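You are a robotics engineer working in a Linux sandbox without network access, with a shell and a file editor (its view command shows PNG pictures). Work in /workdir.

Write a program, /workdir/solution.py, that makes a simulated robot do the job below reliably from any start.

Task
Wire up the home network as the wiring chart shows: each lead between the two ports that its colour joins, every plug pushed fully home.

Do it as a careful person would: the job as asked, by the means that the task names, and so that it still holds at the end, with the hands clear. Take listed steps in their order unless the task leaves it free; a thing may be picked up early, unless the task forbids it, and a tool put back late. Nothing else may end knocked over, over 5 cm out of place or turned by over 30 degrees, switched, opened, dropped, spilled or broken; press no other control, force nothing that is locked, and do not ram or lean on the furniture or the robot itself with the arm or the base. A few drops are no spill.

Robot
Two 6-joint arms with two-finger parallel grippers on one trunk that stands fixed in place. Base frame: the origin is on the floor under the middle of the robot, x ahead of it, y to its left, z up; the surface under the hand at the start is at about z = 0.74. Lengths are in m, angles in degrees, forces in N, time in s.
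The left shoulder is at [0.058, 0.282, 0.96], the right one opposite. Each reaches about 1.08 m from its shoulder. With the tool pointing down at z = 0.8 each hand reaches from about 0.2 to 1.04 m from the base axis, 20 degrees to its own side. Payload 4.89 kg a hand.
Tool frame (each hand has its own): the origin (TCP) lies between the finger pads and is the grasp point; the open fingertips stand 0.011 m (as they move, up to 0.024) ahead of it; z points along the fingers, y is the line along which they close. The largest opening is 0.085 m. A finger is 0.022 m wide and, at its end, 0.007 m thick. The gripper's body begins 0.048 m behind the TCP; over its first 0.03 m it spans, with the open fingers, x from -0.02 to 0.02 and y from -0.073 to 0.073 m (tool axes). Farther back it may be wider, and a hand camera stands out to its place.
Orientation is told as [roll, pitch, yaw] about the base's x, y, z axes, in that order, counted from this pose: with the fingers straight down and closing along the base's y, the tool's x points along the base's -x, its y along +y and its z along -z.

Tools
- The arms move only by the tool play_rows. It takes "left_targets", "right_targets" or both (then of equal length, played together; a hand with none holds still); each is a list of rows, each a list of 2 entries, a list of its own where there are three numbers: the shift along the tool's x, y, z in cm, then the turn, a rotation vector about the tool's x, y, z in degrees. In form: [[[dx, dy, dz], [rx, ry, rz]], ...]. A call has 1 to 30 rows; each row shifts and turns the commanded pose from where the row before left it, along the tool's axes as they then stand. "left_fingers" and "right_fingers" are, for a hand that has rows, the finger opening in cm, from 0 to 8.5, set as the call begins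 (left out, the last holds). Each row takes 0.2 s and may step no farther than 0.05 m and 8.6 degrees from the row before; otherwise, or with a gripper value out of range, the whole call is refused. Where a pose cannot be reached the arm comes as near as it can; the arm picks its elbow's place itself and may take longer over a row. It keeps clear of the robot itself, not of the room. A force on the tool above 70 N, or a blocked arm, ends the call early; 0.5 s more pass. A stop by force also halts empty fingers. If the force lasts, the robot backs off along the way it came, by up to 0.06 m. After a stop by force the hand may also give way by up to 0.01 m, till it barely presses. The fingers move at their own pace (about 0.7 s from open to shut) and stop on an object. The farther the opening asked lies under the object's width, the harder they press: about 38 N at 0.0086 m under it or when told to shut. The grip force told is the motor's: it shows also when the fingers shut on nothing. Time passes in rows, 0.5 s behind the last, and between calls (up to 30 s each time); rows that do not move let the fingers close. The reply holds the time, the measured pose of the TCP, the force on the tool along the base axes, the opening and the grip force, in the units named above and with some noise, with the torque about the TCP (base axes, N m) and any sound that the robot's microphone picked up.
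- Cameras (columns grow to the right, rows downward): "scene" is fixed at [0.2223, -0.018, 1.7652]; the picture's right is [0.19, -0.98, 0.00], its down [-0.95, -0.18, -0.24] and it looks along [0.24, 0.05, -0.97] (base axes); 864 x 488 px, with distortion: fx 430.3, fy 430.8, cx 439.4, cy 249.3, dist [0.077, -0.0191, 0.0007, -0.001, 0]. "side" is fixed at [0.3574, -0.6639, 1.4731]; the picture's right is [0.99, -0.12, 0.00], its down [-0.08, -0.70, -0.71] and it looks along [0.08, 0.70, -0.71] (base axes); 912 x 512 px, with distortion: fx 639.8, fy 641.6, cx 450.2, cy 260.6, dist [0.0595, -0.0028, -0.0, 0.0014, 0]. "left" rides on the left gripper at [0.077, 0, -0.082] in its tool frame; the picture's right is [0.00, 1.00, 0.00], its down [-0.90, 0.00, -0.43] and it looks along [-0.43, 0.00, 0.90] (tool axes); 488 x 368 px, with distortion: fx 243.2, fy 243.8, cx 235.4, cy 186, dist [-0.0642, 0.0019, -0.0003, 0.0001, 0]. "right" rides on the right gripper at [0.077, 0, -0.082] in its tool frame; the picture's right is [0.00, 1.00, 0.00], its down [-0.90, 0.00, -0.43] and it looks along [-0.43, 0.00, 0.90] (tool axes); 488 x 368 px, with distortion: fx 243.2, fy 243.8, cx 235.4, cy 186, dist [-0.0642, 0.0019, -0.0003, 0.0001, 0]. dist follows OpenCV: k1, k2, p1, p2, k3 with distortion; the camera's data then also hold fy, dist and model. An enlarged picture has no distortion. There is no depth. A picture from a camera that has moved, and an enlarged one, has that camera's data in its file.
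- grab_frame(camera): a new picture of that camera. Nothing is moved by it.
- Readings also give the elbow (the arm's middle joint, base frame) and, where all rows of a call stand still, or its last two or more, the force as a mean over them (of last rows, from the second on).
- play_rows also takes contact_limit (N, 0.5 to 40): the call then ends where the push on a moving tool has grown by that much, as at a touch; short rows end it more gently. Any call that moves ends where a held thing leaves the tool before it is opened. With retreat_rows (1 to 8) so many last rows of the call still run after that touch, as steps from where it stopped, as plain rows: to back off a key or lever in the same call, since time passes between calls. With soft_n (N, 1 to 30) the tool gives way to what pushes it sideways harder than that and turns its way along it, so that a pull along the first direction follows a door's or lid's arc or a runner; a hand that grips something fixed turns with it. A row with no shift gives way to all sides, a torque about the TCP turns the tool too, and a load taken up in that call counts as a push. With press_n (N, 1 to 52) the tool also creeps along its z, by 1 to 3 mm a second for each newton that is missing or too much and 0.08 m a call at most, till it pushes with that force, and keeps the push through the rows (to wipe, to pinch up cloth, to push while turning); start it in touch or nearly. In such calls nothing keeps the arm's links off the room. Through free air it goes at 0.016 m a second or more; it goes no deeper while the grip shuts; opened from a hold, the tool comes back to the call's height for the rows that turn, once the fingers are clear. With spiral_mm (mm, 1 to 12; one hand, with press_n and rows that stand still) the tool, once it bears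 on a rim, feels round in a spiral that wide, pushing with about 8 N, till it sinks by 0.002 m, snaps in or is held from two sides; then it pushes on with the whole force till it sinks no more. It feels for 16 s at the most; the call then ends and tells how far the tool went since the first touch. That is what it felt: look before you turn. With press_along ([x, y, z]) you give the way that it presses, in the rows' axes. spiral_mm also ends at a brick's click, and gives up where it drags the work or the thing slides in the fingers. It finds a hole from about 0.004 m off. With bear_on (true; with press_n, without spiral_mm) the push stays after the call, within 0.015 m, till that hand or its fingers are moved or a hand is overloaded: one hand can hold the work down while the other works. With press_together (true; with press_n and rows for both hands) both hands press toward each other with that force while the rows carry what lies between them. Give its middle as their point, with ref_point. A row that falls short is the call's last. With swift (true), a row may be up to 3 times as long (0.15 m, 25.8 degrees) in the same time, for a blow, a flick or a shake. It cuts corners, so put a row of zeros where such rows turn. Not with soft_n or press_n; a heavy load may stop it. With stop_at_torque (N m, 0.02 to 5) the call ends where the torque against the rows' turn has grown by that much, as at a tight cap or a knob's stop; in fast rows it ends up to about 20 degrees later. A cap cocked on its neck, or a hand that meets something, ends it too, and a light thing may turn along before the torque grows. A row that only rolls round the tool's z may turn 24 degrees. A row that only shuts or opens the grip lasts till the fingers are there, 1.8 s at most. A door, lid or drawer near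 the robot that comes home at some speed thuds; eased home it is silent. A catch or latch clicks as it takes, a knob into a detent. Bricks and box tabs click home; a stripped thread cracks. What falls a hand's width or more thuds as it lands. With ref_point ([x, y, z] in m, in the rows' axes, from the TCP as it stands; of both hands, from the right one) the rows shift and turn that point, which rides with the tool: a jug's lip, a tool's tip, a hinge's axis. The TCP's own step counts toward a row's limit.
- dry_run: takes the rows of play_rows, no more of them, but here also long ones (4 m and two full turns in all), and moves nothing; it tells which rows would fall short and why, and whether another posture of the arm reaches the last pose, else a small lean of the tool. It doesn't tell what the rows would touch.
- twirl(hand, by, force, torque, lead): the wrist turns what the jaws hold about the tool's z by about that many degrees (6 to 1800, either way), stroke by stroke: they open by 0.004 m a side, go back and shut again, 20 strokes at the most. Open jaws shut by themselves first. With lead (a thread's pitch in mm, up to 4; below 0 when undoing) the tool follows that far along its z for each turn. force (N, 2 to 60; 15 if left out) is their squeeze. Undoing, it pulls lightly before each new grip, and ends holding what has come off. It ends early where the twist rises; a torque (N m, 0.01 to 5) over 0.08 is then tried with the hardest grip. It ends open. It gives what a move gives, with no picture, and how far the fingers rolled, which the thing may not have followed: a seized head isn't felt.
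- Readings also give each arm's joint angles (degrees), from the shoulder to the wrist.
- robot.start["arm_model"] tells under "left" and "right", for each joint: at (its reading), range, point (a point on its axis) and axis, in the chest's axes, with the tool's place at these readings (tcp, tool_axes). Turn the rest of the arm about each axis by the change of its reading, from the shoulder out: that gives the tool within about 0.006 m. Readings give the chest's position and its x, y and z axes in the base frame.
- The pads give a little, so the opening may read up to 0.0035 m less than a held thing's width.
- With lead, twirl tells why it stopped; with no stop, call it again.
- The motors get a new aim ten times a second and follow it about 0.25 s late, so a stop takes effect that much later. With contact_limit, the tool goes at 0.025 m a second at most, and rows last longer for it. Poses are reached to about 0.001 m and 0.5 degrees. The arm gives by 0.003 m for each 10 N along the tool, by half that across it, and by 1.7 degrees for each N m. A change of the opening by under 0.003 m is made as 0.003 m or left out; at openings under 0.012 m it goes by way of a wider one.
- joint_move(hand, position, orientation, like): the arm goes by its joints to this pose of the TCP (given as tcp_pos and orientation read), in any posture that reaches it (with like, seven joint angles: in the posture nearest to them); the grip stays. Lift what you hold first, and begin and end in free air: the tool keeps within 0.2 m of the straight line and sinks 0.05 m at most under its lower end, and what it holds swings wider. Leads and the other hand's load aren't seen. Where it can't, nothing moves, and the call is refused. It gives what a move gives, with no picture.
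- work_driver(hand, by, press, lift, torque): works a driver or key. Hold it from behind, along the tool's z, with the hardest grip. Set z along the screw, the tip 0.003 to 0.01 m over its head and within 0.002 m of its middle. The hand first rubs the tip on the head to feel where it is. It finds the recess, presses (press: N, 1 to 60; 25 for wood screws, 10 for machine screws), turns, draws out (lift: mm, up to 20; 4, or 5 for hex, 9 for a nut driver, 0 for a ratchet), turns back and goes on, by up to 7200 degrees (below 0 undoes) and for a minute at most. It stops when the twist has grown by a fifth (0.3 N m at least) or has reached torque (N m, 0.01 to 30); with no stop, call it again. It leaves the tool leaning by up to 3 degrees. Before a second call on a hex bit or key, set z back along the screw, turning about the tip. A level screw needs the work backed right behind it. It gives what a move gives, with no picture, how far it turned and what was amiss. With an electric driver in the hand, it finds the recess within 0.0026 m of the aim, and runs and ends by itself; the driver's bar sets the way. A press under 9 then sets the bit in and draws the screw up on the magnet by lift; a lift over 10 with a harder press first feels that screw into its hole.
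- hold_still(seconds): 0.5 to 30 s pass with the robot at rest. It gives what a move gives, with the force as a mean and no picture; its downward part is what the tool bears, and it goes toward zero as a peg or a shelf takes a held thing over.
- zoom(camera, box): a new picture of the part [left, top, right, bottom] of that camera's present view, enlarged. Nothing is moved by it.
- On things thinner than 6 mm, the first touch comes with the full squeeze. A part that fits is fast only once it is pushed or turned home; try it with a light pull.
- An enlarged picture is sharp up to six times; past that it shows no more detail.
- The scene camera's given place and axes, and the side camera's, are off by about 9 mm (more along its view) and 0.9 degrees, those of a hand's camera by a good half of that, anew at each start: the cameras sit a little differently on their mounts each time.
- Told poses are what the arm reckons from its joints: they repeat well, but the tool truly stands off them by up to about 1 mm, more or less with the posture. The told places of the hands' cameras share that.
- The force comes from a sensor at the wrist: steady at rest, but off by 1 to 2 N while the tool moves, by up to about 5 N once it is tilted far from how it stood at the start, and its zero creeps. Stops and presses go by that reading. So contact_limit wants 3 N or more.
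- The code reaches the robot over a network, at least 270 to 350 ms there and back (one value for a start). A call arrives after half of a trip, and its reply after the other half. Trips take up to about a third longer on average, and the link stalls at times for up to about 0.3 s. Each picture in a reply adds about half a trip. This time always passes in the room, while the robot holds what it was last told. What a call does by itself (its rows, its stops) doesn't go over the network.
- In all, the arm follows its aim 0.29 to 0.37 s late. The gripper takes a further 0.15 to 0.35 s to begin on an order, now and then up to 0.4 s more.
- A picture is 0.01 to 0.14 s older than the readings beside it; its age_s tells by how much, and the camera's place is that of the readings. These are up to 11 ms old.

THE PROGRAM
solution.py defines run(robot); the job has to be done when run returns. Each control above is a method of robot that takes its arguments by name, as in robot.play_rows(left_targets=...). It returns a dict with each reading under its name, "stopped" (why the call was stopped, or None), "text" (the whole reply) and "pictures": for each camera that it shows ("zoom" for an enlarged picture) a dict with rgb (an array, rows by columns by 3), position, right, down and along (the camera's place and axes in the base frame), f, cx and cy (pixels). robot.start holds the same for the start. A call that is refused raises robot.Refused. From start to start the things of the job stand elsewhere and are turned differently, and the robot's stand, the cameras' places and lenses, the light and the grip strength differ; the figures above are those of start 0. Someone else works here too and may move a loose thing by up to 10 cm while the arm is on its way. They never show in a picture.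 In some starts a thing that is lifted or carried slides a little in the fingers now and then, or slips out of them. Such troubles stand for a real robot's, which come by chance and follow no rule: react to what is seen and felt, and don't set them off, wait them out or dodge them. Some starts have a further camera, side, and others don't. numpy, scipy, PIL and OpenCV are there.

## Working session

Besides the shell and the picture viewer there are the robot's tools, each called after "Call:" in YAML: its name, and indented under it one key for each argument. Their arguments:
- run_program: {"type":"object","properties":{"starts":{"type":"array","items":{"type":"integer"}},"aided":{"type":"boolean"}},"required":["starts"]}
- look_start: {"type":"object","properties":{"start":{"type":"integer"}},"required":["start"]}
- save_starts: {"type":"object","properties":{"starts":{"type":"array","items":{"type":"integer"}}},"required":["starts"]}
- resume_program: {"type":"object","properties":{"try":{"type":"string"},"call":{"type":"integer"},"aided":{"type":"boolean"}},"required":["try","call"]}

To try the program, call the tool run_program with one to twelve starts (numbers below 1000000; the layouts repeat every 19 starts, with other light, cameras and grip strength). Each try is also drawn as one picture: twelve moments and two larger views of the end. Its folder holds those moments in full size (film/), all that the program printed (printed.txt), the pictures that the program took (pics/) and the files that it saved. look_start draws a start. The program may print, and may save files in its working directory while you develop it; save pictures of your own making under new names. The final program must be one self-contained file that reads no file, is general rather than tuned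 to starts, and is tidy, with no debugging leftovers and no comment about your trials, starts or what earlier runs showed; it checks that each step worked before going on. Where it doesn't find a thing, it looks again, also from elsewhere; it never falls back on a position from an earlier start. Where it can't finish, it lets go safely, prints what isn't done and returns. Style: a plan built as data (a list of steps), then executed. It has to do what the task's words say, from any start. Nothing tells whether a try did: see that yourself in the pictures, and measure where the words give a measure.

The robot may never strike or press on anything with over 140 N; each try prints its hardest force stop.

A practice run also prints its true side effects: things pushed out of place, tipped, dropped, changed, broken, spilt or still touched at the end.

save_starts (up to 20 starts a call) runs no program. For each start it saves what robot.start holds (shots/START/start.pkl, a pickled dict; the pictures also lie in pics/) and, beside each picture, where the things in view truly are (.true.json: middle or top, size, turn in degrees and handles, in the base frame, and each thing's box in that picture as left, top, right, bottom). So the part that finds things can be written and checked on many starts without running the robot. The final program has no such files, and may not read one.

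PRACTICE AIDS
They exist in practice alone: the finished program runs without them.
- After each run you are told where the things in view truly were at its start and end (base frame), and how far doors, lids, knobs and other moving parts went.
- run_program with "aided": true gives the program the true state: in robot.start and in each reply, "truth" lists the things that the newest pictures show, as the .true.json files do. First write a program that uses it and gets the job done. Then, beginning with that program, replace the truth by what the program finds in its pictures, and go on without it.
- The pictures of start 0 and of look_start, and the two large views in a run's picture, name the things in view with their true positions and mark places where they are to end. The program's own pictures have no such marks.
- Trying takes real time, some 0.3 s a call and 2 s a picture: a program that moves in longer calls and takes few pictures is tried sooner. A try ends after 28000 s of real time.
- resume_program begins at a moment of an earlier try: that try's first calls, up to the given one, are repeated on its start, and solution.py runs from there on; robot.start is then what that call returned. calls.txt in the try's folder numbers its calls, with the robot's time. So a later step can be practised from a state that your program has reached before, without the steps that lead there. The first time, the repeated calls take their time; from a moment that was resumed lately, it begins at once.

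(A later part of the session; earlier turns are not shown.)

```bash
cd /workdir && cat src/40_plugs.py
```

```text
# ---------------------------------------------------------------- plugs in pictures

STENCIL_REACH = 0.044


@dataclass
class Plug:
    """A plug: pos is the middle of its body's front end, and its x axis points to its tip."""
    colour: str
    kind: str
    pos: np.ndarray
    angles: np.ndarray
    score: float = 0.0
    strands: np.ndarray = None

    def world(self, points):
        return self.pos + np.asarray(points) @ turned(self.angles).T

    @property
    def middle(self):
        return self.world([-BODY_LENGTH / 2, 0.0, 0.0])

    @property
    def on_side(self):
        return abs(self.angles[0]) > 45.0

    @property
    def section(self):
        """Its width and height as it lies."""
        _, wide, high = BODIES[self.kind]
        return (high, wide) if self.on_side else (wide, high)


def kinds_of(colour):
    return sorted({PORTS[name][1] for name in CHART[colour]})


def ramp(values, low, high):
    return np.clip((values - low) / (high - low), 0.0, 1.0).astype(np.float32)


def tints(rgb, white):
    """Log brightness and how red, yellow and blue each pixel is, against a neutral colour."""
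    red, green, blue = np.moveaxis(np.log((rgb + 3.0 * white) / white), -1, 0)
    warm, sunny = red - green, green - blue
    return (red + green + blue) / 3, {"red": warm - 0.6 * np.abs(sunny),
                                      "yellow": sunny - 2.0 * np.abs(warm - 0.18),
                                      "blue": -1.5 * sunny - 0.5 * np.abs(warm + 0.28)}


def likeness(rgb, white, cell):
    """For each lead's colour, how like it each pixel of a view from above is, from 0 to 1.

    Unlike a shadow, black is nearly as dark as the darkest spot nearby, or is a shiny face with such a rim.
    """
    light, hues = tints(cv2.GaussianBlur(rgb, (0, 0), 0.6), white)
    size = np.maximum(np.round(np.array(light.shape[::-1]) * cell / 0.002).astype(int), 2)
    coarse = np.clip(cv2.resize(light, tuple(size), interpolation=cv2.INTER_AREA) * 45.0, 0, 255).astype(np.uint8)
    lift = light - cv2.resize(cv2.medianBlur(coarse, 39), light.shape[::-1]) / 45.0
    maps = {"red": ramp(hues["red"], 0.2, 0.5), "yellow": ramp(hues["yellow"], 0.3, 0.7), "blue": ramp(hues["blue"], 0.2, 0.45)}
    _, steady_hues = tints(cv2.GaussianBlur(rgb, (0, 0), 0.9) + 9.0 * white, white)
    plain = 1.0 - ramp(np.maximum.reduce(list(steady_hues.values())), 0.13, 0.3)
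    darkest = cv2.dilate(cv2.blur(-lift, (round(0.005 / cell),) * 2), np.ones((round(0.021 / cell),) * 2))
    filled = cv2.morphologyEx(-lift, cv2.MORPH_CLOSE, cv2.getStructuringElement(cv2.MORPH_ELLIPSE, (round(0.013 / cell),) * 2))
    black = np.minimum(plain * ramp(-lift, 0.2, 0.45), ramp(filled / np.maximum(darkest, 0.7), 0.3, 0.64))
    return {**maps, "black": black, "white": plain * ramp(lift, 0.08, 0.28)}


def table_top(rgb, seen, skipped, white, cell):
    """Where a view from above shows the table: all but wide patches that are coloured, dark, rough or unseen."""
    red, green, blue = np.moveaxis(np.log((cv2.GaussianBlur(rgb, (0, 0), 0.001 / cell) + 3.0 * white) / white), -1, 0)
    ripple = cv2.GaussianBlur(np.abs(green - cv2.GaussianBlur(green, (0, 0), 0.002 / cell)), (0, 0), 0.003 / cell)
    other = ((np.hypot(red - green, green - blue) > 0.12) | (green < np.median(green) - 0.6)
             | (ripple > max(0.012, 1.8 * np.percentile(ripple[seen], 30))))
    small, large = (np.ones((2 * round(size / cell / 2) + 1,) * 2, np.uint8) for size in (0.008, 0.075))
    other = cv2.morphologyEx(((other & ~skipped) | ~seen).astype(np.uint8), cv2.MORPH_CLOSE, small)
    return seen & (cv2.morphologyEx(other, cv2.MORPH_OPEN, large) == 0)


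def stencil(kind, wide, yaw, cell, free_side):
    """Weights that add up to 1 over a lone plug of that width, with its middle at the centre.

    One side has to be free of its colour; at the other may lie the lead's second plug.
    """
    half = round(STENCIL_REACH / cell)
    x, y = (half - np.indices((2 * half + 1,) * 2)) * cell
    cosine, sine, _ = heading(yaw)
    along, left = x * cosine + y * sine, y * cosine - x * sine
    end, aside, beside = BODY_LENGTH / 2, np.abs(left), 1.0 + 0.8 * free_side * np.sign(left)

    def band(back, front, inner, outer):
        edges = np.minimum.reduce([along - back, front - along, aside - inner, outer - aside])
        weights = ramp(edges, -cell / 2, cell / 2)
        return weights / weights.sum()

    return (0.45 * band(-end + 0.001, end - 0.001, -1.0, wide / 2 - 0.001)
            + 0.25 * band(-end + 0.002, end - 0.002, wide / 2 - 0.003, wide / 2 - 0.0007)
            + 0.17 * band(-end - BOOT_LENGTH, -end, -1.0, 0.0025)
            + 0.13 * band(-end - 0.022, -end - BOOT_LENGTH, -1.0, 0.0016)
            - 0.3 * beside * band(-end, end, wide / 2 + 0.0015, wide / 2 + 0.0045)
            - 0.2 * beside * band(-end - 0.010, -end - 0.002, 0.0048, wide / 2 + 0.002)
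            - 0.12 * band(end + 0.002, end + 0.009, -1.0, wide / 2 + 0.001)
            - 0.6 * band(end + 0.014, end + 0.024, -1.0, 0.016))


def match_plugs(colour, like, grid, yaw, allowed):
    """The plugs of a colour in a view from above whose top points along yaw, the best first."""
    cell = float(np.linalg.norm(grid[0, 0] - grid[0, 1]))
    poses = list(product(kinds_of(colour), range(0, 360, 10), (-1, 1)))
    scores, which = np.zeros(like.shape, np.float32), np.zeros(like.shape, int)
    for index, (kind, turn, side) in enumerate(poses):
        fits = cv2.filter2D(like, -1, stencil(kind, BODIES[kind][1], turn, cell, side), borderType=cv2.BORDER_CONSTANT)
        which[fits > scores] = index
        scores = np.maximum(scores, fits)
    scores[~allowed] = 0.0
    plugs = []
    while len(plugs) < 5 and scores.max() > 0.4:
        _, score, _, (column, row) = cv2.minMaxLoc(scores)
        kind, turn, _ = poses[which[row, column]]
        front = grid[row, column] + BODY_LENGTH / 2 * heading(yaw + turn)
        plugs.append(Plug(colour, kind, front, np.array([0.0, 0.0, wrapped(yaw + turn)]), score))
        cv2.circle(scores, (column, row), round(0.013 / cell), 0.0, -1)
    return plugs


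def solids(kind):
    """Points on the surface of a plug's body, boot and tip, which are each convex."""
    corners = np.array([[x, y, z] for x in (-1, 1) for y in (-1, 1) for z in (-1, 1)], float)
    octant = np.array([[i, j, 6 - i - j] for i in range(7) for j in range(7 - i)], float)
    octant /= np.linalg.norm(octant, axis=1, keepdims=True)
    half = np.array(BODIES[kind]) / 2
    body = (corners[:, None] * (half - ROUNDING + ROUNDING * octant)).reshape(-1, 3) - [half[0], 0, 0]
    around = np.linspace(0.0, 2 * math.pi, 24, endpoint=False)
    ring = np.c_[np.zeros(24), np.cos(around), np.sin(around)]
    boot = np.r_[BOOT_RADII[0] * ring - [2 * half[0], 0, 0], BOOT_RADII[1] * ring - [2 * half[0] + BOOT_LENGTH, 0, 0]]
    length, wide, high = TIPS[kind]
    rim = ring * wide / 2 if kind == "barrel" else corners[4:] * [0, wide / 2, high / 2]
    return body, boot, np.r_[rim, rim + [length, 0, 0]]


def outline(plug, shot):
    """Points of the plug's coloured outline in a picture (in its own frame), with their outward normals."""
    parts = solids(plug.kind)
    pixels = [shot.project(plug.world(part)).astype(np.float32) for part in parts]
    orders = [cv2.convexHull(flat, returnPoints=False)[:, 0] for flat in pixels]
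    eye = (shot.origin - plug.pos) @ turned(plug.angles)
    points, normals = [], []
    for part, hidden_by in ((0, (1, 2) if eye[0] > 0.0 else (1,)), (1, (0,))):
        loop = np.r_[orders[part], orders[part][0]]
        flat = pixels[part][loop]
        run = np.r_[0.0, np.cumsum(np.linalg.norm(np.diff(flat, axis=0), axis=1))]
        spots = np.arange(0.0, run[-1], 0.0008 * shot.focal / np.linalg.norm(eye))
        side = np.searchsorted(run, spots, side="right") - 1
        share = ((spots - run[side]) / (run[side + 1] - run[side]))[:, None]
        local = parts[part][loop[side]] * (1 - share) + parts[part][loop[side + 1]] * share
        along = (flat[side + 1] - flat[side]) / (run[side + 1] - run[side])[:, None]
        where = shot.project(plug.world(local))
        keep = shot.holds(where, 6.0)
        for other in hidden_by:
            hull = pixels[other][orders[other]]
            keep &= np.array([cv2.pointPolygonTest(hull, (float(u), float(v)), True) < -2.0 for u, v in where])
        if part == 1:
            keep &= local[:, 0] > -BODY_LENGTH - BOOT_LENGTH + 1e-5
        points.append(local[keep])
        normals.append(np.c_[along[:, 1], -along[:, 0]][keep])
    return np.concatenate(points), np.concatenate(normals)


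def contrast(shot, colour, white):
    """A picture in which a plug of that colour is higher than what lies round it."""
    light, hues = tints(cv2.GaussianBlur(shot.rgb, (0, 0), 0.8), white)
    if colour in hues:
        return np.clip(hues[colour], 0.05, 0.8).astype(np.float32)
    return (light if colour == "white" else -light).astype(np.float32)


def edges(plug, shot, image, reach):
    """Where the picture has the edge for each point of the outline, and how strong it is."""
    points, normals = outline(plug, shot)
    pixel = np.linalg.norm(plug.middle - shot.origin) / shot.focal
    start = shot.project(plug.world(points))
    span = max(3, round(reach / pixel))
    offsets = np.arange(-span - 2, span + 3)
    lines = (start[:, None] + offsets[:, None] * normals[:, None]).astype(np.float32)
    if not len(lines):
        return points, normals, start, np.zeros(0), pixel
    profile = cv2.remap(image, lines, None, cv2.INTER_LINEAR, borderMode=cv2.BORDER_REPLICATE)
    drop = profile[:, :-4] + profile[:, 1:-3] - profile[:, 3:-1] - profile[:, 4:]
    drop = cv2.blur(drop, (1, 3))
    best = np.clip(np.argmax(drop * (1.0 - 0.5 * (offsets[2:-2] / span) ** 2), axis=1), 1, 2 * span - 1)
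    a, b, c = (drop[np.arange(len(best)), best + step] for step in (-1, 0, 1))
    found = best - span + np.clip(0.5 * (a - c) / np.minimum(a - 2 * b + c, -1e-6), -0.5, 0.5)
    return points, normals, start + found[:, None] * normals, ramp(b, 0.05, 0.3), pixel


def posed(plug, moves):
    """The front end and angles of a plug shifted (ahead, aside, up) and turned about its middle."""
    angles = plug.angles + moves[..., 3:]
    middle = plug.middle + moves[..., :3] @ turned([0.0, 0.0, plug.angles[2]]).T
    return middle + BODY_LENGTH / 2 * turned(angles)[..., 0], angles


def edge_maps(image, normals):
    """For eight directions, how sharply the picture falls along each; and the nearest one for each normal."""
    slopes = np.stack([cv2.Sobel(image, cv2.CV_32F, 1, 0), cv2.Sobel(image, cv2.CV_32F, 0, 1)], axis=-1) / 8.0
    size = np.linalg.norm(slopes, axis=-1) + 1e-6
    falls = [-slopes @ heading(45.0 * k)[:2] for k in range(8)]
    which = np.round(np.arctan2(normals[:, 1], normals[:, 0]) / (math.pi / 4)).astype(int) % 8
    return [ramp(fall, 0.015, 0.07) * ramp(fall / size, 0.6, 0.85) for fall in falls], which


def search_poses(plug, shots, images, leeway):
    """Try thousands of poses round a plug's, closing in on that whose outline best lies on edges."""
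    random = np.random.default_rng(0)
    outlines = [[part[::2] for part in outline(plug, shot)] for shot in shots]
    maps = [edge_maps(image, normals) for image, (_, normals) in zip(images, outlines)]
    trials = np.r_[np.zeros((1, 6)), random.uniform(-2.2, 2.2, (20000, 6))]
    for blur, kept in ((0.0012, 400), (0.0009, 200), (0.0006, 100), (0.0004, 30), (0.0002, 1)):
        pos, angles = posed(plug, trials * leeway)
        frames, merits = turned(angles).transpose(0, 2, 1), []
        for shot, (points, _), (falls, which) in zip(shots, outlines, maps):
            spread = blur * shot.focal / np.linalg.norm(plug.middle - shot.origin)
            disc = cv2.getStructuringElement(cv2.MORPH_ELLIPSE, (2 * int(0.8 * spread) + 1,) * 2)
            pixels = shot.project(pos[:, None] + points @ frames).astype(np.float32)
            for k in np.unique(which):
                near = cv2.GaussianBlur(cv2.dilate(falls[k], disc), (0, 0), 0.6 * spread)
                merits.append(cv2.remap(near, pixels[:, which == k], None, cv2.INTER_LINEAR))
        merit = np.concatenate(merits, axis=1).mean(axis=1) - 0.003 * (trials ** 2).sum(axis=1)
        best = trials[np.argsort(-merit)[:kept]]
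        scatter = np.minimum(0.8 * blur * np.array([1.0, 1.0, 1.0, 5000.0, 4000.0, 3000.0]) / leeway, 0.7)
        trials = np.r_[best, np.repeat(best, 6000 // kept, axis=0) + scatter * random.normal(size=(6000, 6))]
    return best[0]


def fit_plug(plug, shots, white, leeway):
    """Move a plug's outline onto its edges in the pictures.

    leeway tells how far it may be off ahead, aside and up, and in roll, pitch and yaw.
    The score of the result is the part of the outline that lies on an edge.
    """
    if min(len(outline(plug, shot)[0]) for shot in shots) < 20:
        return replace(plug, score=0.0)
    images, leeway = [contrast(shot, plug.colour, white) for shot in shots], np.asarray(leeway, float)

    def moved(values):
        pos, angles = posed(plug, values * leeway)
        return replace(plug, pos=pos, angles=angles)

    def misses(values, found):
        trial = moved(values)
        return np.concatenate([((shot.project(trial.world(points)) - targets) * normals).sum(axis=1) * pixel
                               for shot, (points, normals, targets, _, pixel) in zip(shots, found)])

    values = search_poses(plug, shots, images, leeway)
    for reach in (0.0015, 0.001, 0.0007, 0.0005):
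        found = [edges(moved(values), shot, image, reach) for shot, image in zip(shots, images)]
        strength = np.concatenate([item[3] for item in found])
        if len(strength) < 20:
            return replace(plug, score=0.0)
        for _ in range(4):
            miss = misses(values, found)
            slopes = np.array([misses(values + 1e-3 * unit, found) - miss for unit in np.eye(6)]).T / 1e-3
            weights = strength / (1.0 + (miss / (0.3 * reach)) ** 2) ** 2 / (0.0004 + 0.5 * reach) ** 2
            values -= np.linalg.solve(slopes.T @ (slopes * weights[:, None]) + np.eye(6), slopes.T @ (weights * miss) + values)
    return replace(moved(values), score=float(np.mean(strength * (np.abs(misses(values, found)) < 0.0003))))
```

```bash
cd /workdir && sed -n 1,270p src/50_hand.py
```

```text
# ---------------------------------------------------------------- handling one plug

CELL = 0.001
FINGER_REACH = 0.024
GRIP_BACK = 0.0145
GRIP_HEIGHT = 0.0188
THINNEST_PLUG = 0.007
THINNEST_CABLE = 0.0008
CABLE_OPENING = 0.013
CABLE_STEP = 0.005
TAUT_LENGTH = 0.51
TRAVEL_HEIGHT = 0.125
CLEAR_HEIGHT = 0.3
RACK_HEIGHT = 0.082
RACK_HALF_LENGTH = 0.315


@dataclass
class Grip:
    """Where a held plug's front end lies from the TCP (x ahead, z up), and how it is pitched."""
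    plug: Plug
    offset: np.ndarray
    pitch: float

    def plug_in(self, hand):
        return replace(self.plug, pos=hand.pos + turned(hand.angles) @ self.offset,
                       angles=hand.angles + [self.plug.angles[0], self.pitch, 0.0])

    def tool_pose(self, front, yaw):
        """The tool pose in which the plug lies level with its front end at that point."""
        angles = np.array([0.0, -self.pitch, yaw])
        return front - turned(angles) @ self.offset, angles


def over(hand, pos, height=TRAVEL_HEIGHT):
    return np.array([pos[0], pos[1], hand.rack.origin[2] + height])


def gripper_points(pos, angles, opening):
    """Points on the sides of the gripper and under its camera."""
    heights = np.arange(-FINGER_REACH, 0.0701, 0.004)
    wide = np.interp(heights, [-FINGER_REACH, -0.005, 0.027, 0.07], [opening / 2 + 0.007, opening / 2 + 0.017, opening / 2 + 0.033, 0.066])
    deep = np.interp(heights, [-FINGER_REACH, 0.027, 0.046, 0.047], [0.011, 0.015, 0.015, 0.02])
    points = [np.c_[x * deep, y * wide, heights] for x in (-1, 1) for y in np.linspace(-1, 1, 9)]
    points.append(np.array([[x, y, 0.062] for x in (-0.1, -0.055) for y in (-0.025, 0.025)]))
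    return pos + np.concatenate(points) @ turned(angles).T


def off_table(hand, pos, angles, opening, gap):
    """The TCP's place, raised if need be so that the gripper keeps a gap to the table."""
    return pos + max(0.0, hand.rack.origin[2] + gap - gripper_points(pos, angles, opening)[:, 2].min()) * UP


def has_room(rack, seated, pos, angles, opening):
    """Whether the gripper can come down to this pose past the devices and the plugs in them."""
    x, y, z = rack.local(gripper_points(pos, angles, opening)).T
    hits = (x > -0.002) & (np.abs(y) < RACK_HALF_LENGTH) & (z < RACK_HEIGHT)
    for name in seated:
        half = np.where(x > -0.04, 0.011, 0.005)
        hits |= (x > -0.06) & (np.abs(y - PORTS[name][0]) < half) & (z < PORT_HEIGHT + half)
    return not hits.any()


def grasp_pose(hand, plug):
    """The tool pose for gripping a plug, leaning back for one that points up, and the opening to come down with."""
    yaw = hand.yaw_for(plug.middle, plug.angles[2])
    angles = np.array([0.0, max(plug.angles[1], -25.0) if plug.angles[1] < -4.5 else 0.0, yaw])
    opening = plug.section[0] + 0.010 + 0.0005 * abs(wrapped(yaw - plug.angles[2]))
    pos = plug.world([-GRIP_BACK, 0.0, 0.0]) + turned(angles) @ [0.0, 0.0, GRIP_HEIGHT]
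    return off_table(hand, pos, angles, opening, 0.0008), angles, opening


@dataclass
class View:
    """A level rectangle seen from above: its points, their colours, which were seen, and which leads they are like."""
    grid: np.ndarray
    rgb: np.ndarray
    seen: np.ndarray
    like: dict

    @property
    def cables(self):
        return np.maximum.reduce(list(self.like.values()))

    def pixels(self, points):
        """The rows and columns of points."""
        corner = self.grid[0, 0]
        return (points - corner) @ np.array([self.grid[1, 0] - corner, self.grid[0, 1] - corner]).T / CELL ** 2

    def sample(self, image, points):
        return map_coordinates(image, np.moveaxis(self.pixels(points), -1, 0), order=1)


def top_view(shots, white, middle, yaw, extent):
    ahead, left = heading(yaw), heading(yaw + 90.0)
    shape = tuple(round(side / CELL) for side in extent)
    grid = plane_grid(middle + extent[0] / 2 * ahead + extent[1] / 2 * left, -CELL * ahead, -CELL * left, shape)
    rgb, seen = mosaic(shots, grid)
    if not seen.any():
        raise Setback("the camera did not get the place in view")
    rgb[~seen] = np.median(rgb[seen], axis=0)
    return View(grid, rgb, seen, likeness(rgb, white, CELL))


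def strands_near(shot, white, plug):
    """The points (x, y in the plug's frame) at which cable other than its own end lies round a plug."""
    view = top_view([shot], white, plug.middle - 0.002 * UP, plug.angles[2], (0.13, 0.09))
    x, y, _ = np.moveaxis((view.grid - plug.pos) @ turned([0.0, 0.0, plug.angles[2]]), -1, 0)
    body = (x < 0.006) & (np.abs(y) < np.where(x > -BODY_LENGTH - 0.004, plug.section[0] / 2 + 0.0025, 0.0055))
    tip = (x > -0.002) & (x < TIPS[plug.kind][0] + 0.007) & (np.abs(y) < TIPS[plug.kind][1] / 2 + 0.003)
    light = tints(view.rgb, white)[0].astype(np.float32)
    masks = {colour: values > 0.95 for colour, values in view.like.items()}
    masks["black"] &= ~body & ~tip & (light < np.median(light) - 0.6)
    thin, wide = (cv2.morphologyEx(light, cv2.MORPH_TOPHAT, np.ones((size, size))) for size in (7, 21))
    masks["white"] = ~tip & ((view.like["white"] > 0.15) & (thin > 0.14) | (view.like["white"] > 0.6) & (wide > 0.22))
    masks[plug.colour] &= ~body
    found = np.zeros(x.shape, bool)
    for mask in masks.values():
        mask = cv2.morphologyEx((view.seen & mask).astype(np.uint8), cv2.MORPH_OPEN, np.ones((2, 2)))
        _, labels, stats, _ = cv2.connectedComponentsWithStats(mask)
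        found |= (mask > 0) & (np.hypot(stats[:, 2], stats[:, 3]) > 16)[labels]
    return np.c_[x[found], y[found]]


def colour_match(shot, white, plug):
    """How well a picture's colours bear out a plug's pose; much less so if they better suit it end for end."""
    like = top_view([shot], white, plug.middle, plug.angles[2], (2 * STENCIL_REACH + CELL,) * 2).like[plug.colour]
    forward, backward = (float(np.sum(like * stencil(plug.kind, plug.section[0], turn, CELL, 0))) for turn in (0.0, 180.0))
    return forward - 2.0 * max(0.0, backward - forward)


def fit_guess(hand, guess, shots):
    """The best fit of either kind of a lead's plugs round a guess, lying flat or on its side, low or propped up.

    Its score counts both its edges and its colours.
    """
    fits = []
    for height in (0.009, 0.026):
        sight = guess.middle - shots[-1].origin
        pos = guess.pos + sight * (hand.rack.origin[2] + height - guess.middle[2]) / sight[2]
        for roll in (0.0, 90.0):
            for kind in kinds_of(guess.colour):
                if not roll or kind != "barrel" and max(fit.score for fit in fits) < 0.85:
                    start = Plug(guess.colour, kind, pos, np.array([roll, 0.0, guess.angles[2]]))
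                    fit = fit_plug(start, shots, hand.white, [0.004, 0.003, 0.004, 12.0, 12.0, 6.0])
                    fits.append(replace(fit, score=fit.score - 0.0005 * roll))
        if max(fit.score for fit in fits) > 0.6:
            break
    best = max(fits, key=lambda fit: fit.score)
    return replace(best, score=(best.score + colour_match(shots[-1], hand.white, best)) / 2)


def examine(hand, plug):
    """Look at a plug from nearby, from two sides, and give its exact kind and pose."""
    pos, (_, _, yaw), opening = grasp_pose(hand, plug)
    aside = heading(yaw + 90.0)
    if aside @ heading(hand.rack.yaw) * (hand.rack.local(pos)[0] + 0.15) > 0.0:
        aside = -aside
    shots = []
    for spot in (over(hand, pos + 0.06 * aside, TRAVEL_HEIGHT + 0.02), over(hand, pos)):
        hand.travel(spot, [0.0, 0.0, yaw], fingers=opening, settle=1)
        shots.append(hand.look(plug.middle, 2.8))
    view = top_view(shots[1:], hand.white, plug.middle, yaw, (0.13, 0.13))
    near = view.seen & (np.linalg.norm(view.grid - plug.middle, axis=-1) < 0.02)
    best = replace(plug, score=0.0)
    for guess in match_plugs(plug.colour, view.like[plug.colour], view.grid, yaw, near)[:2] + [plug]:
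        if best.score < 0.7:
            best = max(best, fit_guess(hand, guess, shots), key=lambda fit: fit.score)
    if best.score < 0.54 or any(np.linalg.norm(best.pos - hand.rack.port(name)) < 0.005 for name in CHART[plug.colour]):
        raise Setback("no loose plug where one seemed to lie")
    if abs(best.angles[1]) < 4.5 and best.middle[2] < over(hand, best.pos, best.section[1] / 2 + 0.0035)[2]:
        flat = replace(best, pos=over(hand, best.pos, best.section[1] / 2), angles=best.angles * [1.0, 0.0, 1.0])
        best = fit_plug(flat, shots[1:], hand.white, [0.002, 0.002, 0.00005, 3.0, 0.1, 2.0])
    return replace(best, strands=strands_near(shots[1], hand.white, best))


def lower(hand, pos, angles):
    """Come down to a pose, the last part slowly; tell whether nothing was in the way."""
    hand.reckon()
    done = (hand.go(pos + 0.006 * UP, angles, step=0.005, contact_limit=4.0)
            and hand.go(pos, angles, step=0.0015, contact_limit=4.0))
    if not done:
        hand.shift(0.0005 * UP)
    return done


def rise(hand, fingers=None, height=TRAVEL_HEIGHT):
    """Lift the empty hand; if a loop of cable holds a finger, follow its pull till it slips off."""
    if fingers is not None:
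        hand.grip(fingers)
    idle = hand.force
    for _ in range(6):
        goal = over(hand, hand.aim, height)
        if hand.aim[2] > goal[2] - 0.002 or hand.go(goal, step=0.015, contact_limit=6.0):
            return
        pull = hand.rack.origin - hand.pos if hand.stopped == "out of reach" else hand.force - idle
        hand.shift(0.04 * heading(bearing(pull)) - 0.01 * UP, step=0.01, contact_limit=8.0)
    raise Setback("a finger is caught in a lead")


def crowding(strands, opening):
    """How far to a plug's left each of these points lies that is where the fingers would close on it."""
    x, y = strands.T
    return y[(x > -BODY_LENGTH - 0.004) & (x < -0.002) & (np.abs(y) < opening / 2 + 0.006)]


def pick(hand, plug, seated):
    """Grip a plug by the sides of its body, and draw it from under any cable on its tip."""
    pos, angles, opening = grasp_pose(hand, plug)
    hand.go(over(hand, pos), angles, fingers=opening)
    lower(hand, pos, angles)
    if hand.pos[2] > pos[2] + 0.0055:
        raise Setback("the fingers came down on something")
    seen = fit_plug(plug, [hand.look(plug.middle, 2.8)], hand.white, [0.006, 0.002, 0.0007, 4.0, 3.0, 5.0])
    if seen.score < (0.2 if plug.on_side else 0.4):
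        raise Setback("the plug has moved")
    pos = grasp_pose(hand, replace(seen, angles=np.r_[plug.angles[:2], seen.angles[2]]))[0]
    if np.linalg.norm(pos[:2] - hand.pos[:2]) > 0.002 and has_room(hand.rack, seated, pos, angles, opening):
        hand.go(np.r_[pos[:2], hand.aim[2]], step=0.003, contact_limit=6.0)
    width = hand.grip(0.0)
    if width < THINNEST_PLUG:
        raise Setback("the fingers shut on nothing")
    offset = turned(hand.angles).T @ (seen.pos - hand.pos) * [1.0, 0.0, 1.0]
    lies = [replace(seen, kind=kind, angles=np.array([roll, 0.0, 0.0])) for kind in kinds_of(plug.colour) for roll in (0.0, 90.0)]
    grip = Grip(min(lies, key=lambda lie: abs(lie.section[0] - width)), offset, seen.angles[1] - hand.angles[1])
    x, y = plug.strands.T
    back = hand.aim - 0.022 * heading(angles[2]) + 0.002 * UP
    covered = np.any((x > -BODY_LENGTH / 2) & (x < TIPS[plug.kind][0]) & (np.abs(y) < 0.012))
    if covered and has_room(hand.rack, seated, back, angles, width):
        hand.go(back, step=0.004, contact_limit=4.0)
    return grip


def carry(hand, pos, angles):
    """Lift the held plug and take it over a pose, stopping if its lead catches."""
    for spot, turn in ((over(hand, hand.aim), hand.aim_angles), (over(hand, pos), angles)):
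        arrived = hand.travel(spot, turn, step=0.02, contact_limit=6.0)
        if hand.width < THINNEST_PLUG:
            raise Setback("the plug slipped out")
        if not arrived:
            raise Setback("the lead is caught")


def slide(hand, plug, pos, angles, way):
    """Lay the shut fingertips on a plug at that pose, and slide it slowly by that way over the table."""
    hand.go(over(hand, pos), angles, fingers=0.0, settle=1)
    hand.reckon()
    if hand.go(pos + 0.008 * UP, step=0.005, contact_limit=4.0):
        hand.go(over(hand, pos, plug.section[1] + FINGER_REACH - 0.004), step=0.001, contact_limit=3.0)
    if not hand.stopped or hand.pos[2] > pos[2] + 0.008:
        raise Setback("the fingertips did not meet the plug")
    hand.shift(-0.0013 * UP)
    hand.shift(way, step=0.0015, contact_limit=12.0)
    rise(hand)


def drag_pose(rack, plug):
    """The tool pose in which the shut fingertips lie on a plug near the devices."""
    x, y, z = rack.local(plug.middle)
    return rack.world([min(x + 0.003, -0.0175), y, z + plug.section[1] / 2 + FINGER_REACH]), np.array([0.0, 0.0, rack.yaw])


def drag_out(hand, plug, distance):
    """Slide a plug till it is that far from the devices."""
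    rack = hand.rack
    depth = rack.local(plug.middle)[0]
    way = -heading(rack.yaw) * (distance + depth + 0.022)
    if depth > -0.013:
        way = -0.018 * heading(rack.yaw) - 0.035 * heading(plug.angles[2])
```

```bash
cd /workdir && sed -n 270,530p src/50_hand.py
```

```text
        way = -0.018 * heading(rack.yaw) - 0.035 * heading(plug.angles[2])
    slide(hand, plug, *drag_pose(rack, plug), way)


def follow_cable(view, plug):
    """Points along a plug's cable, from its boot on, found by keeping the best of many smooth paths."""
    like = cv2.GaussianBlur(np.maximum(view.like[plug.colour], 0.4 * view.cables), (0, 0), 0.001 / CELL)
    bends = np.arange(-30.0, 31.0, 6.0)
    paths = plug.world([[-BODY_LENGTH - BOOT_LENGTH, aside, 0.0] for aside in (-0.002, 0.0, 0.002)])[:, None]
    yaws, merits = np.full(3, plug.angles[2] + 180.0), np.zeros(3)
    for _ in range(56):
        ways = (yaws[:, None] + bends).ravel()
        ends = np.repeat(paths[:, -1], len(bends), axis=0) + CABLE_STEP * heading(ways)
        gains = (merits[:, None] - (bends / 36.0) ** 2).ravel() + view.sample(like, ends)
        order = np.argsort(-gains)
        distinct = np.unique(np.round(np.c_[ends[order] / 0.0015, ways[order] / 12.0]), axis=0, return_index=True)[1]
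        kept = order[np.sort(distinct)[:300]]
        paths, yaws, merits = np.concatenate([paths[kept // len(bends)], ends[kept, None]], axis=1), ways[kept], gains[kept]
    return paths[0]


@dataclass
class Hold:
    """A place at which to grip a plug's cable: the tool's pose, the yaw away from the plug, and how far off that is."""
    pos: np.ndarray
    angles: np.ndarray
    away: float
    length: float


def cable_holds(hand, view, plug, path, seated):
    """The places at which a hand can grip a plug's cable; those near the plug and clear of other cable first."""
    under_fingers = [[x, side * y, 0.0] for x in np.linspace(-0.014, 0.014, 15) for y in np.linspace(0.006, 0.014, 5) for side in (-1, 1)]
    cables, holds = view.cables, []
    for index in range(3, len(path) - 2):
        away = bearing(path[index + 2] - path[index - 2])
        facing = hand.arm_heading(path[index])
        hold = Hold(over(hand, path[index], FINGER_REACH + 0.0008), np.array([0.0, 0.0, facing + wrapped(2.0 * (away - facing)) / 2.0]),
                    away, BODY_LENGTH / 2 + BOOT_LENGTH + index * CABLE_STEP)
        own = view.sample(view.like[plug.colour], path[index - 2:index + 3]).mean()
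        crowding = view.sample(cables, path[index] + under_fingers @ turned(hold.angles).T).mean()
        if own > 0.5 and hand.slack(hold.pos, hold.angles) > 0.015 and has_room(hand.rack, seated, hold.pos, hold.angles, CABLE_OPENING):
            holds.append((2.0 * crowding + 0.1 * (1.0 - own) + 0.6 * abs(hold.length - 0.05), index, hold))
    return [hold for _, _, hold in sorted(holds)]


def tug(hand, colour, hold, pos, angles):
    """Grip a plug's cable, and draw the plug after the hand to that pose."""
    hand.travel(over(hand, hold.pos), hold.angles, fingers=CABLE_OPENING, settle=1)
    ground = over(hand, hold.pos, 0.004)
    view = top_view([hand.look(ground, 2.8)], hand.white, ground, hold.angles[2], (0.09, 0.09))
    offsets = np.linspace(-0.02, 0.02, 41)
    across, along = np.outer(offsets, heading(hold.angles[2] + 90.0)), np.outer(0.4 * offsets, heading(hold.angles[2]))
    ridge = view.sample(cv2.GaussianBlur(view.like[colour], (0, 0), 0.0015 / CELL), ground + across[:, None] + along).mean(axis=1)
    if ridge.max() < 0.4:
        raise Setback("the cable is not where it seemed to lie")
    spot = hold.pos + across[np.argmax(ridge - 20.0 * np.abs(offsets))]
    hand.go(over(hand, spot))
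    lower(hand, spot, hold.angles)
    if hand.pos[2] > spot[2] + 0.006:
        raise Setback("the fingers came down on something")
    if hand.grip(0.0) < THINNEST_CABLE:
        raise Setback("the fingers shut on nothing")
    if hand.go(np.r_[hand.aim[:2], pos[2]] + 0.025 * heading(hold.away), step=0.005, contact_limit=5.0):
        hand.go(pos, angles, step=0.01, contact_limit=5.0)
    rise(hand, CABLE_OPENING + 0.005)


def laying_pose(hand, grip, place, roll):
    """The tool pose for laying the held plug on the table at a place, rolled by so much."""
    angles = np.array([roll, -np.clip(grip.pitch, -10.0, 25.0), hand.yaw_for(place.pos, place.angles[2])])
    pos = over(hand, place.pos, grip.plug.section[1] / 2 + 0.001) - turned(angles) @ grip.offset
    return off_table(hand, pos, angles, hand.width + 0.012, 0.002), angles


def rebend(hand, pos, yaw):
    """Hold a plug that is on its side high and nose down, so that its cable takes a bend that will keep it flat."""
    for back, pitch in ((0.08, 40.0), (0.0, 40.0), (0.08, 20.0), (0.0, 20.0), (0.0, 0.0)):
        top, angles = over(hand, pos - back * heading(yaw), 0.22), [0.0, pitch, yaw]
        if hand.rack.local(top)[0] < -0.09 and hand.slack(top, angles) > 0.015:
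            hand.go(top, angles, step=0.02, contact_limit=8.0)
            return


def straighten(hand, pos, anchor):
    """Lift a plug that is on its side till its lead hangs straight from the seated end, which takes out its kinks."""
    yaw = bearing(pos - anchor)
    for out, pitch in ((0.3, 30.0), (0.3, 15.0), (0.25, 30.0), (0.35, 15.0), (0.3, 0.0), (0.22, 0.0)):
        way = out * heading(yaw) + math.sqrt(TAUT_LENGTH ** 2 - out ** 2) * UP
        angles = [0.0, pitch, hand.yaw_for(anchor + way, yaw)]
        if min(hand.slack(anchor + share * way, angles) for share in (0.84, 1.0)) > 0.01:
            break
    if hand.go(anchor + 0.84 * way, angles, step=0.02, contact_limit=7.0):
        hand.go(anchor + way, step=0.002, contact_limit=3.0)


def put_down(hand, pos, angles, anchor=None):
    """Lay the held plug on the table with the tool in that pose, which is rolled for a plug that is on its side."""
    upright = angles * [0.0, 1.0, 1.0]
    carry(hand, pos, upright)
    if angles[0]:
        if anchor is None:
            rebend(hand, pos, angles[2])
        else:
            straighten(hand, pos, anchor)
        if not hand.go(over(hand, pos, 0.1), angles, step=0.02, contact_limit=12.0):
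            raise Setback("the lead is caught")
    lower(hand, pos, angles)
    rise(hand, hand.width + 0.012)
    hand.go(hand.aim, upright)


def measure_grip(hand, grip):
    """Look at the held plug; give the grip as it is now, or None, and the picture."""
    known = grip.plug_in(hand)
    shot = hand.look(known.world([-0.005, 0.0, 0.0]), 2.5)
    for leeway in ([0.003, 0.0018, 0.0008, 1.0, 3.0, 1.0], [0.006, 0.001, 0.003, 1.0, 12.0, 1.0]):
        seen = fit_plug(known, [shot], hand.white, leeway)
        if seen.score > 0.3:
            held = replace(grip.plug, score=seen.score)
            return Grip(held, turned(hand.angles).T @ (seen.pos - hand.pos), seen.angles[1] - hand.angles[1]), shot
    return None, shot


def recentre(hand, grip):
    """Mend the calibration by how far a held plug seemed to lie off the middle of the fingers."""
    if grip.plug.score > 0.5:
        error = 0.7 * grip.offset[1]
        hand.mount = hand.mount - error * np.eye(6)[0]
        hand.rack = replace(hand.rack, origin=hand.rack.world([0.0, -0.7 * error, 0.0]))


def snapped_in(hand):
    return "snap" in hand.heard or "click" in hand.heard


def push_home(hand, grip, port):
    """Push the held plug into a port till it goes no farther; tell whether it snapped in."""
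    inward, tip = heading(hand.rack.yaw), TIPS[grip.plug.kind][0]
    idle, snapped, push = hand.force @ inward, False, 0.0
    gap = (port - grip.plug_in(hand).pos) @ inward
    for _ in range(14):
        before, stroke = gap, 0.002 if push > 35.0 else 0.004
        hand.shift(stroke * inward, step=0.001)
        push, gap = idle - hand.force @ inward, (port - grip.plug_in(hand).pos) @ inward
        snapped = snapped or snapped_in(hand)
        on_face = push > 10.0 and gap > tip - 0.003 and before - gap < 0.15 * stroke
        if hand.stopped or on_face or push > (25.0 if snapped else 56.0) or gap < -0.006:
            break
    hand.go(hand.pos, hand.aim_angles)
    return snapped


def feel_for_port(hand):
    """Feel round with the held plug's tip on the device till it finds the hole; tell whether it snapped in."""
    hand.play([STILL] * 2, press_n=12.0, spiral_mm=5.0, press_along=(hand.axes.T @ heading(hand.rack.yaw)).tolist())
    hand.rest()
    return snapped_in(hand)


def insert(hand, grip, name):
    """Bring the held plug before a port, line it up by sight and push it home; tell whether that worked."""
    rack = hand.rack
    port, inward, tip = rack.port(name), heading(rack.yaw), TIPS[grip.plug.kind][0]
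    carry(hand, *grip.tool_pose(port - (tip + 0.013) * inward, rack.yaw))
    for up in (0.0005, 0.002, -0.002):
        if not hand.go(*grip.tool_pose(port - (tip + 0.013) * inward, rack.yaw), step=0.005, settle=1, contact_limit=6.0):
            if (port - grip.plug_in(hand).pos) @ inward > tip - 0.002:
                return False
            break
        grip, shot = measure_grip(hand, grip)
        if grip is None or not -8.0 < grip.pitch < 28.0 or grip.offset[0] < 0.011:
            return False
        aim = locate_port(shot, rack, name, port, 0.0045)
        if aim is None:
            aim, grip = port, replace(grip, offset=grip.offset * [1.0, 0.0, 1.0])
        aim = aim + up * UP
        hand.reckon()
        if not hand.go(*grip.tool_pose(aim - (tip + 0.006) * inward, rack.yaw), step=0.004, contact_limit=5.0):
            continue
        for gap in (0.003, 0.001):
            hand.trim(*grip.tool_pose(aim - (tip + gap) * inward, rack.yaw), 0.002 * inward)
        home = push_home(hand, grip, port)
        if not home and (port - grip.plug_in(hand).pos) @ inward > tip - 0.003:
            home = feel_for_port(hand) | push_home(hand, grip, port)
        if hand.width < THINNEST_PLUG:
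            raise Setback("the plug slipped out")
        seen = None if home else measure_grip(hand, grip)[0]
        if home or (seen is not None and (port - seen.plug_in(hand).pos) @ inward < 0.002):
            break
        grip = seen or grip
    else:
        hand.shift(-0.025 * inward, step=0.005, contact_limit=25.0)
        return False
    rise(hand, hand.width + 0.012)
    recentre(hand, grip)
    return True


def take_hold(hand, plug):
    """Grip a plug that stands in its port; give the grip, or None."""
    pos, angles = plug.world([-GRIP_BACK - 0.002, 0.0, GRIP_HEIGHT]), np.array([0.0, 0.0, hand.rack.yaw])
    hand.go(over(hand, pos), angles, fingers=plug.section[0] + 0.01)
    if lower(hand, pos, angles) and hand.grip(0.0) > THINNEST_PLUG:
        return Grip(plug, turned(hand.angles).T @ (plug.pos - hand.pos), 0.0)
    return None


def leave_hold(hand, plug):
    """Let go of a plug that stands in its port, and back off the device before rising."""
    hand.grip(plug.section[0] + 0.012)
    hand.shift(-0.005 * heading(hand.rack.yaw))
    rise(hand)


def press_again(hand, plug, name):
    """Grip a plug that stands in its port, and push it home."""
    grip = take_hold(hand, plug)
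    if grip is not None:
        push_home(hand, grip, hand.rack.port(name))
    leave_hold(hand, plug)


def plug_afresh(hand, plug, name):
    """Draw a plug out of its port, sweep any cable off the port with its tip, and push it in again."""
    rack, grip = hand.rack, take_hold(hand, plug)
    if grip is None or abs(hand.width - plug.section[0]) > 0.0009:
        leave_hold(hand, plug)
        raise Setback("the fingers did not get the plug alone")
    inward, tip = heading(rack.yaw), TIPS[plug.kind][0]
    hand.shift(-(tip + 0.013) * inward, step=0.0015)
    grip = measure_grip(hand, grip)[0]
    if grip is None or hand.width < THINNEST_PLUG:
        raise Setback("the plug slipped out")
    before = rack.port(name) - (tip + 0.0012) * inward
    for front in (before + 0.015 * UP - 0.012 * inward, before + 0.015 * UP, before - 0.026 * UP):
        if not hand.go(*grip.tool_pose(front, rack.yaw), step=0.003, contact_limit=5.0):
            break
    hand.shift(-0.04 * inward, step=0.005, contact_limit=6.0)
    if not insert(hand, grip, name):
        raise Setback("the plug did not go in again")


def plug_in_port(hand, colour, name):
    """Look at a port from above, from up to three places; give the plug that is in it, or None."""
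    rack = hand.rack
    home = Plug(colour, PORTS[name][1], rack.port(name) - 0.001 * heading(rack.yaw), np.array([0.0, 0.0, rack.yaw]))
    for aside in (0.0, 0.04, -0.04):
        hand.travel(over(hand, home.world([-0.015, hand.sign * aside, 0.0]), TRAVEL_HEIGHT + 0.02), home.angles, fingers=0.03, settle=1)
        fit = fit_plug(home, [hand.look(home.middle, 4.0)], hand.white, [0.004, 0.001, 0.0002, 1.0, 1.5, 2.0])
        if fit.score > 0.45:
            return fit
    return None
```

```bash
cd /workdir && sed -n 1,230p src/60_job.py
```

```text
# ---------------------------------------------------------------- the job

SEARCH_VIEWS = ((0.57, 0.2, 1.29), (0.5, 0.17, 1.31), (0.63, 0.17, 1.25), (0.54, 0.25, 1.31))
CALIBRATION_VIEWS = ((30.0, 0.0, 0.27), (55.0, -30.0, 0.26), (55.0, 0.0, 0.24), (55.0, 30.0, 0.26))
TRIES = 12
MOVES = 12
ROOM = 0.072
SURE_SCORE = 0.62
ROLL = 55.0
HOME_GAPS = (0.0006, 0.0009)


class Job:
    """What is known of the workplace, and the steps that a plan can name."""

    def __init__(self, robot):
        self.hands = {side: Hand(robot, side) for side in ("left", "right")}
        self.hand = None
        self.seated, self.pushed_at, self.replugged = set(), set(), []
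        self.view = self.table = None
        self.attempt, self.pushes, self.rolls = 0, 0, 0
        self.ruled_out, self.moves, self.tried_at = [], [], []

    def use(self, hand):
        """Let one hand work, with the other one out of its way."""
        if self.hand is not hand:
            self.stand_clear()
            self.hand = hand
            hand.travel(*self.doorway(hand))
        return hand

    @staticmethod
    def doorway(hand):
        """The pose by which a hand comes to the table and leaves it."""
        return np.array([0.38, hand.sign * 0.64, 1.22]), [0.0, 0.0, hand.sign * 20.0]

    def park(self, hand):
        if hand.rack is not None:
            rise(hand, height=CLEAR_HEIGHT)
            hand.travel(hand.rack.world([-0.17, hand.sign * 0.2, 0.36]), [0.0, 0.0, 0.0])
        hand.travel(*self.doorway(hand))
        hand.go(np.array([-0.02, hand.sign * 0.82, 1.22]), [0.0, 0.0, hand.sign * 80.0])

    def find_devices(self):
        """Look for the row of devices from above, from other places at each new attempt; both hands have to agree."""
        ahead, aside, height = SEARCH_VIEWS[self.attempt % len(SEARCH_VIEWS)]
        racks = []
        for hand in self.hands.values():
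            hand.go(np.array([ahead, hand.sign * aside, height]), [0.0, 0.0, 0.0], settle=2)
            racks.append(find_rack(hand.look(np.array([ahead + 0.07, hand.sign * 0.08, 0.8]), 1.2).without_fingers()))
        if any(rack is None for rack in racks) or np.linalg.norm(racks[0].origin - racks[1].origin) > 0.05:
            raise Setback("the devices were not found")
        for hand in self.hands.values():
            self.park(hand)
            hand.rack = Rack((racks[0].origin + racks[1].origin) / 2, (racks[0].yaw + racks[1].yaw) / 2)

    def calibrate_camera(self, side):
        """Calibrate a hand's camera on the ports, from other places at each new attempt."""
        hand, aside = self.use(self.hands[side]), (0.0, 0.03, 0.06, -0.02)[self.attempt % 4]
        rack, shots, places = hand.rack, [], [0.19 - aside, -0.03 + aside]
        hand.travel(rack.world([-0.15, hand.sign * 0.2, 0.3]), [0.0, 0.0, rack.yaw])
        for tilt, yaw, distance in CALIBRATION_VIEWS:
            for place in places:
                target = rack.world([0.0, hand.sign * place, PORT_HEIGHT])
                hand.go(*view_pose(target, distance, tilt, rack.yaw + hand.sign * yaw), settle=2)
                shots.append(hand.look(target, 1.7).remounted(-hand.mount))
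            places.reverse()
        hand.go(rack.world([-0.17, hand.sign * 0.1, 0.3]), [0.0, 0.0, rack.yaw], settle=1)
        mount, rack, agreeing = calibrate(shots, rack)
        if agreeing < 25 or abs(rack.origin[2] - TABLE_Z) > 0.006:
            raise Setback("the views of the ports do not agree")
        for other in self.hands.values():
            if not other.mount.any():
                other.rack = rack
        hand.mount = mount
        table = rack.world([-0.17, 0.0, 0.0])
        hand.white = np.median(hand.look(table, 1.5).rgb.reshape(-1, 3), axis=0)
        hand.white /= hand.white.mean()

    def survey(self):
        """Look over the table before the devices, from another place at each new attempt."""
        hand, rack, aside = self.hand, self.hand.rack, (0.0, 0.12, -0.06)[self.attempt % 3]
        rise(hand, height=CLEAR_HEIGHT)
        if not hand.travel(rack.world([-0.19, hand.sign * (0.04 + aside), 0.47]), [0.0, 2.0, rack.yaw], fingers=0.03, settle=2):
            raise Setback("the hand did not get over the table")
        shots = [hand.look(rack.world([x, y, 0.0]), 2.5) for x in (-0.09, -0.28) for y in (0.2, -0.2)]
        self.view = top_view(shots, hand.white, rack.world([-0.18, 0.0, 0.007]), rack.yaw, (0.44, 0.92))
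        x, y, _ = np.moveaxis(rack.local(self.view.grid), -1, 0)
        beside = np.abs(y) > RACK_HALF_LENGTH
        table = table_top(self.view.rgb, self.view.seen, ~beside & (x > -0.03), hand.white, CELL)
        self.table = np.where(beside, table, np.logical_or.accumulate(table[::-1])[::-1] & (x < 0.002))
        eye = rack.local(shots[0].origin)
        scale = (eye[2] - PORT_HEIGHT) / (eye[2] - 0.007)
        for colour, like in self.view.like.items():
            for name in self.seated.intersection(CHART[colour]):
                like[(eye[0] + scale * (x - eye[0]) > -0.04) & (np.abs(eye[1] + scale * (y - eye[1]) - PORTS[name][0]) < 0.013)] = 0.0

    def loose_plugs(self, colour):
        """The plugs of a lead that the last survey shows on the table; doubtful ones only if there are no others."""
        plugs = match_plugs(colour, self.view.like[colour], self.view.grid, self.hand.rack.yaw, self.table)
        plugs = [plug for plug in plugs if not self.is_ruled_out(plug)] or plugs
        return [plug for plug in plugs if plug is plugs[0] or plug.score > max(0.55, plugs[0].score - 0.4)][:len(self.open_ports(colour))]

    def is_ruled_out(self, plug):
        return any(np.linalg.norm(plug.middle - spot) < 0.015 for spot in self.ruled_out)

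    def open_ports(self, colour):
        return [name for name in CHART[colour] if name not in self.seated]

    def clearance(self, plug):
        return -self.hand.rack.local(plug.middle)[0]

    def reach(self, hand, plug=None, name=None):
        """The least slack that a hand has at a plug and at a port."""
        poses = []
        if plug is not None:
            poses.append(grasp_pose(hand, plug)[:2])
        if name is not None:
            poses.append((hand.rack.port(name) + GRIP_HEIGHT * UP, [0.0, 0.0, hand.rack.yaw]))
        return min(hand.slack(spot, angles) for pos, angles in poses for spot in (pos, over(hand, pos)))

    def choose_plug(self, colour, name):
        """The loose plug for a port: a sure one of its kind; a near one with room to grip it, or else the outer one."""
        self.survey()
        plugs, rack = self.loose_plugs(colour), self.hand.rack
        if not plugs:
            raise Setback("no loose plug was seen")

        def cost(plug):
            cramped = not has_room(rack, self.seated, *grasp_pose(self.hand, plug))
            way = -self.clearance(plug) if cramped else np.linalg.norm(plug.pos - rack.port(name)) + 2.0 * self.clearance(plug)
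            return plug.score < SURE_SCORE, plug.kind != PORTS[name][1], cramped, way
        return min(plugs, key=cost)

    def hand_for(self, plug=None, name=None):
        """Take the hand that best reaches a plug and a port, or else the plug; the working one if it does well."""
        def merit(hand):
            both = self.reach(hand, plug, name)
            return both > 0.04 and hand is self.hand, max(both, 0.01), self.reach(hand, plug) if plug else both
        return self.use(max(self.hands.values(), key=merit))

    def clear_places(self, plug, path, name, near):
        """Places before the devices at which a hand could fetch a plug for a port: bare ones near a point first.

        The plug and a path of its cable don't count as in the way.
        """
        view, rack = self.view, self.hand.rack
        bare = (view.cables < 0.6).astype(np.uint8)
        for points, wide in ((plug.world([[0.008, 0.0, 0.0], [-BODY_LENGTH, 0.0, 0.0]]), 0.022), (path, 0.008)):
            cv2.polylines(bare, [view.pixels(points)[:, ::-1].astype(np.int32)], False, 1, round(wide / CELL))
        room = CELL * cv2.distanceTransform(bare & self.table, cv2.DIST_L2, 3)[::10, ::10].ravel()
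        spots = view.grid[::10, ::10].reshape(-1, 3)
        order = np.argsort(np.linalg.norm(spots - near, axis=1) - 12.0 * np.minimum(room, 0.032))
        for spot in spots[order][room[order] > 0.0]:
            place = replace(plug, pos=spot, angles=np.array([0.0, 0.0, rack.yaw]))
            if self.is_open(spot) and max(self.reach(hand, place, name) for hand in self.hands.values()) > 0.02:
                yield spot

    def on_table(self, point):
        return self.view.sample(self.table, point[None])[0]

    def is_open(self, point):
        """Whether a point is over the table before the devices, and far enough from them for the gripper."""
        x, y, _ = self.hand.rack.local(point)
        return x < -0.115 and abs(y) < 0.29 and self.on_table(point)

    def is_in_range(self, colour, point, length):
        """Whether a lead with a seated end has slack when it is held at a point, that far from its loose end."""
        anchors = [self.hand.rack.port(name) for name in self.seated.intersection(CHART[colour])]
        return all(np.linalg.norm(point - anchor) < LEAD_LENGTH - length - 0.08 for anchor in anchors)

    def drag(self, plug, _name):
        drag_out(self.hand, plug, max(ROOM, self.clearance(plug) + 0.015))

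    def part(self, plug, name):
        """Slide a plug from what lies beside it, the way on which least is in the way; sideways only if it may roll."""
        _, angles, opening = grasp_pose(self.hand, plug)
        frame = turned([0.0, 0.0, plug.angles[2]])
        turns = [20.0, -20.0, 160.0, -160.0] + ([85.0, -85.0] if plug.kind == "barrel" else [])
        ways = [way for way in heading(np.array(turns)) * [0.05, 0.04, 0.0] if self.is_open(plug.middle + frame @ way)]
        if ways:
            way = min(ways, key=lambda way: sum(len(crowding(plug.strands - share * way[:2], opening)) for share in (0.3, 0.6, 1.0)))
            slide(self.hand, plug, plug.middle + (plug.section[1] / 2 + FINGER_REACH) * UP, angles * UP, frame @ way)
        else:
            self.tug(plug, name)

    def holds(self, plug):
        """The holds on a plug's cable that have not been tried yet, and the cable's path."""
        path = follow_cable(self.view, plug)
        return [hold for hold in cable_holds(self.hand, self.view, plug, path, self.seated)
                if self.on_table(hold.pos) and all(np.linalg.norm(hold.pos - spot) > 0.015 for spot in self.tried_at)], path

    def pulls(self, plug, name):
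        """Holds on a plug's cable and poses to draw them to: first those that bring the plug to a clear place."""
        rack, (holds, path) = self.hand.rack, self.holds(plug)
        for hold in holds[:6]:
            near = hold.pos + max(0.0, 0.09 - hold.length) * heading(hold.away)
            for spot in self.clear_places(plug, path[:round(hold.length / CABLE_STEP) + 12], name, near):
                way = bearing(spot - plug.middle)
                pos, turn = spot + hold.length * heading(way), wrapped(way - hold.away)
                if np.linalg.norm(spot - plug.middle) > 0.06 and abs(turn) < 70.0 and self.is_in_range(plug.colour, pos, hold.length):
                    yield hold, pos, hold.angles + [0.0, 0.0, turn]
        for hold in holds:
            onward = rack.local(hold.pos + 0.08 * heading(hold.away))
            yield hold, rack.world(np.clip(onward, [-0.28, -0.25, 0.0], [-0.14, 0.25, 0.0])), hold.angles

    def draw(self, colour, pulls):
        """Make the first of these pulls at a lead's cable that ends in the open and within reach."""
        for hold, spot, angles in pulls:
            pos = over(self.hand, spot, FINGER_REACH + 0.018)
            if self.hand.slack(pos, angles) > 0.015 and self.is_open(pos):
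                self.tried_at.append(hold.pos)
                tug(self.hand, colour, hold, pos, angles)
                return
        raise Setback("there is no way to draw the plug by its cable")

    def tug(self, plug, name):
        """Draw a plug by its cable into the open."""
        self.draw(plug.colour, self.pulls(plug, name))

    def reel(self, colour, name):
        """Draw a lead's cable straight out from the port in which it is seated, so that its hidden end follows."""
        hand = self.hand_for(name=name)
        self.survey()
        port, yaw = over(hand, hand.rack.port(name), 0.007), hand.rack.yaw
        pulls = [(replace(hold, away=hold.away + 180.0), port - (hold.length - 0.02) * heading(yaw + turn), hold.angles)
                 for hold in self.holds(Plug(colour, PORTS[name][1], port, np.array([0.0, 0.0, yaw])))[0] for turn in (0.0, 25.0, -25.0)]
        self.draw(colour, sorted(pulls, key=lambda pull: -np.linalg.norm(pull[1] - pull[0].pos)))
```

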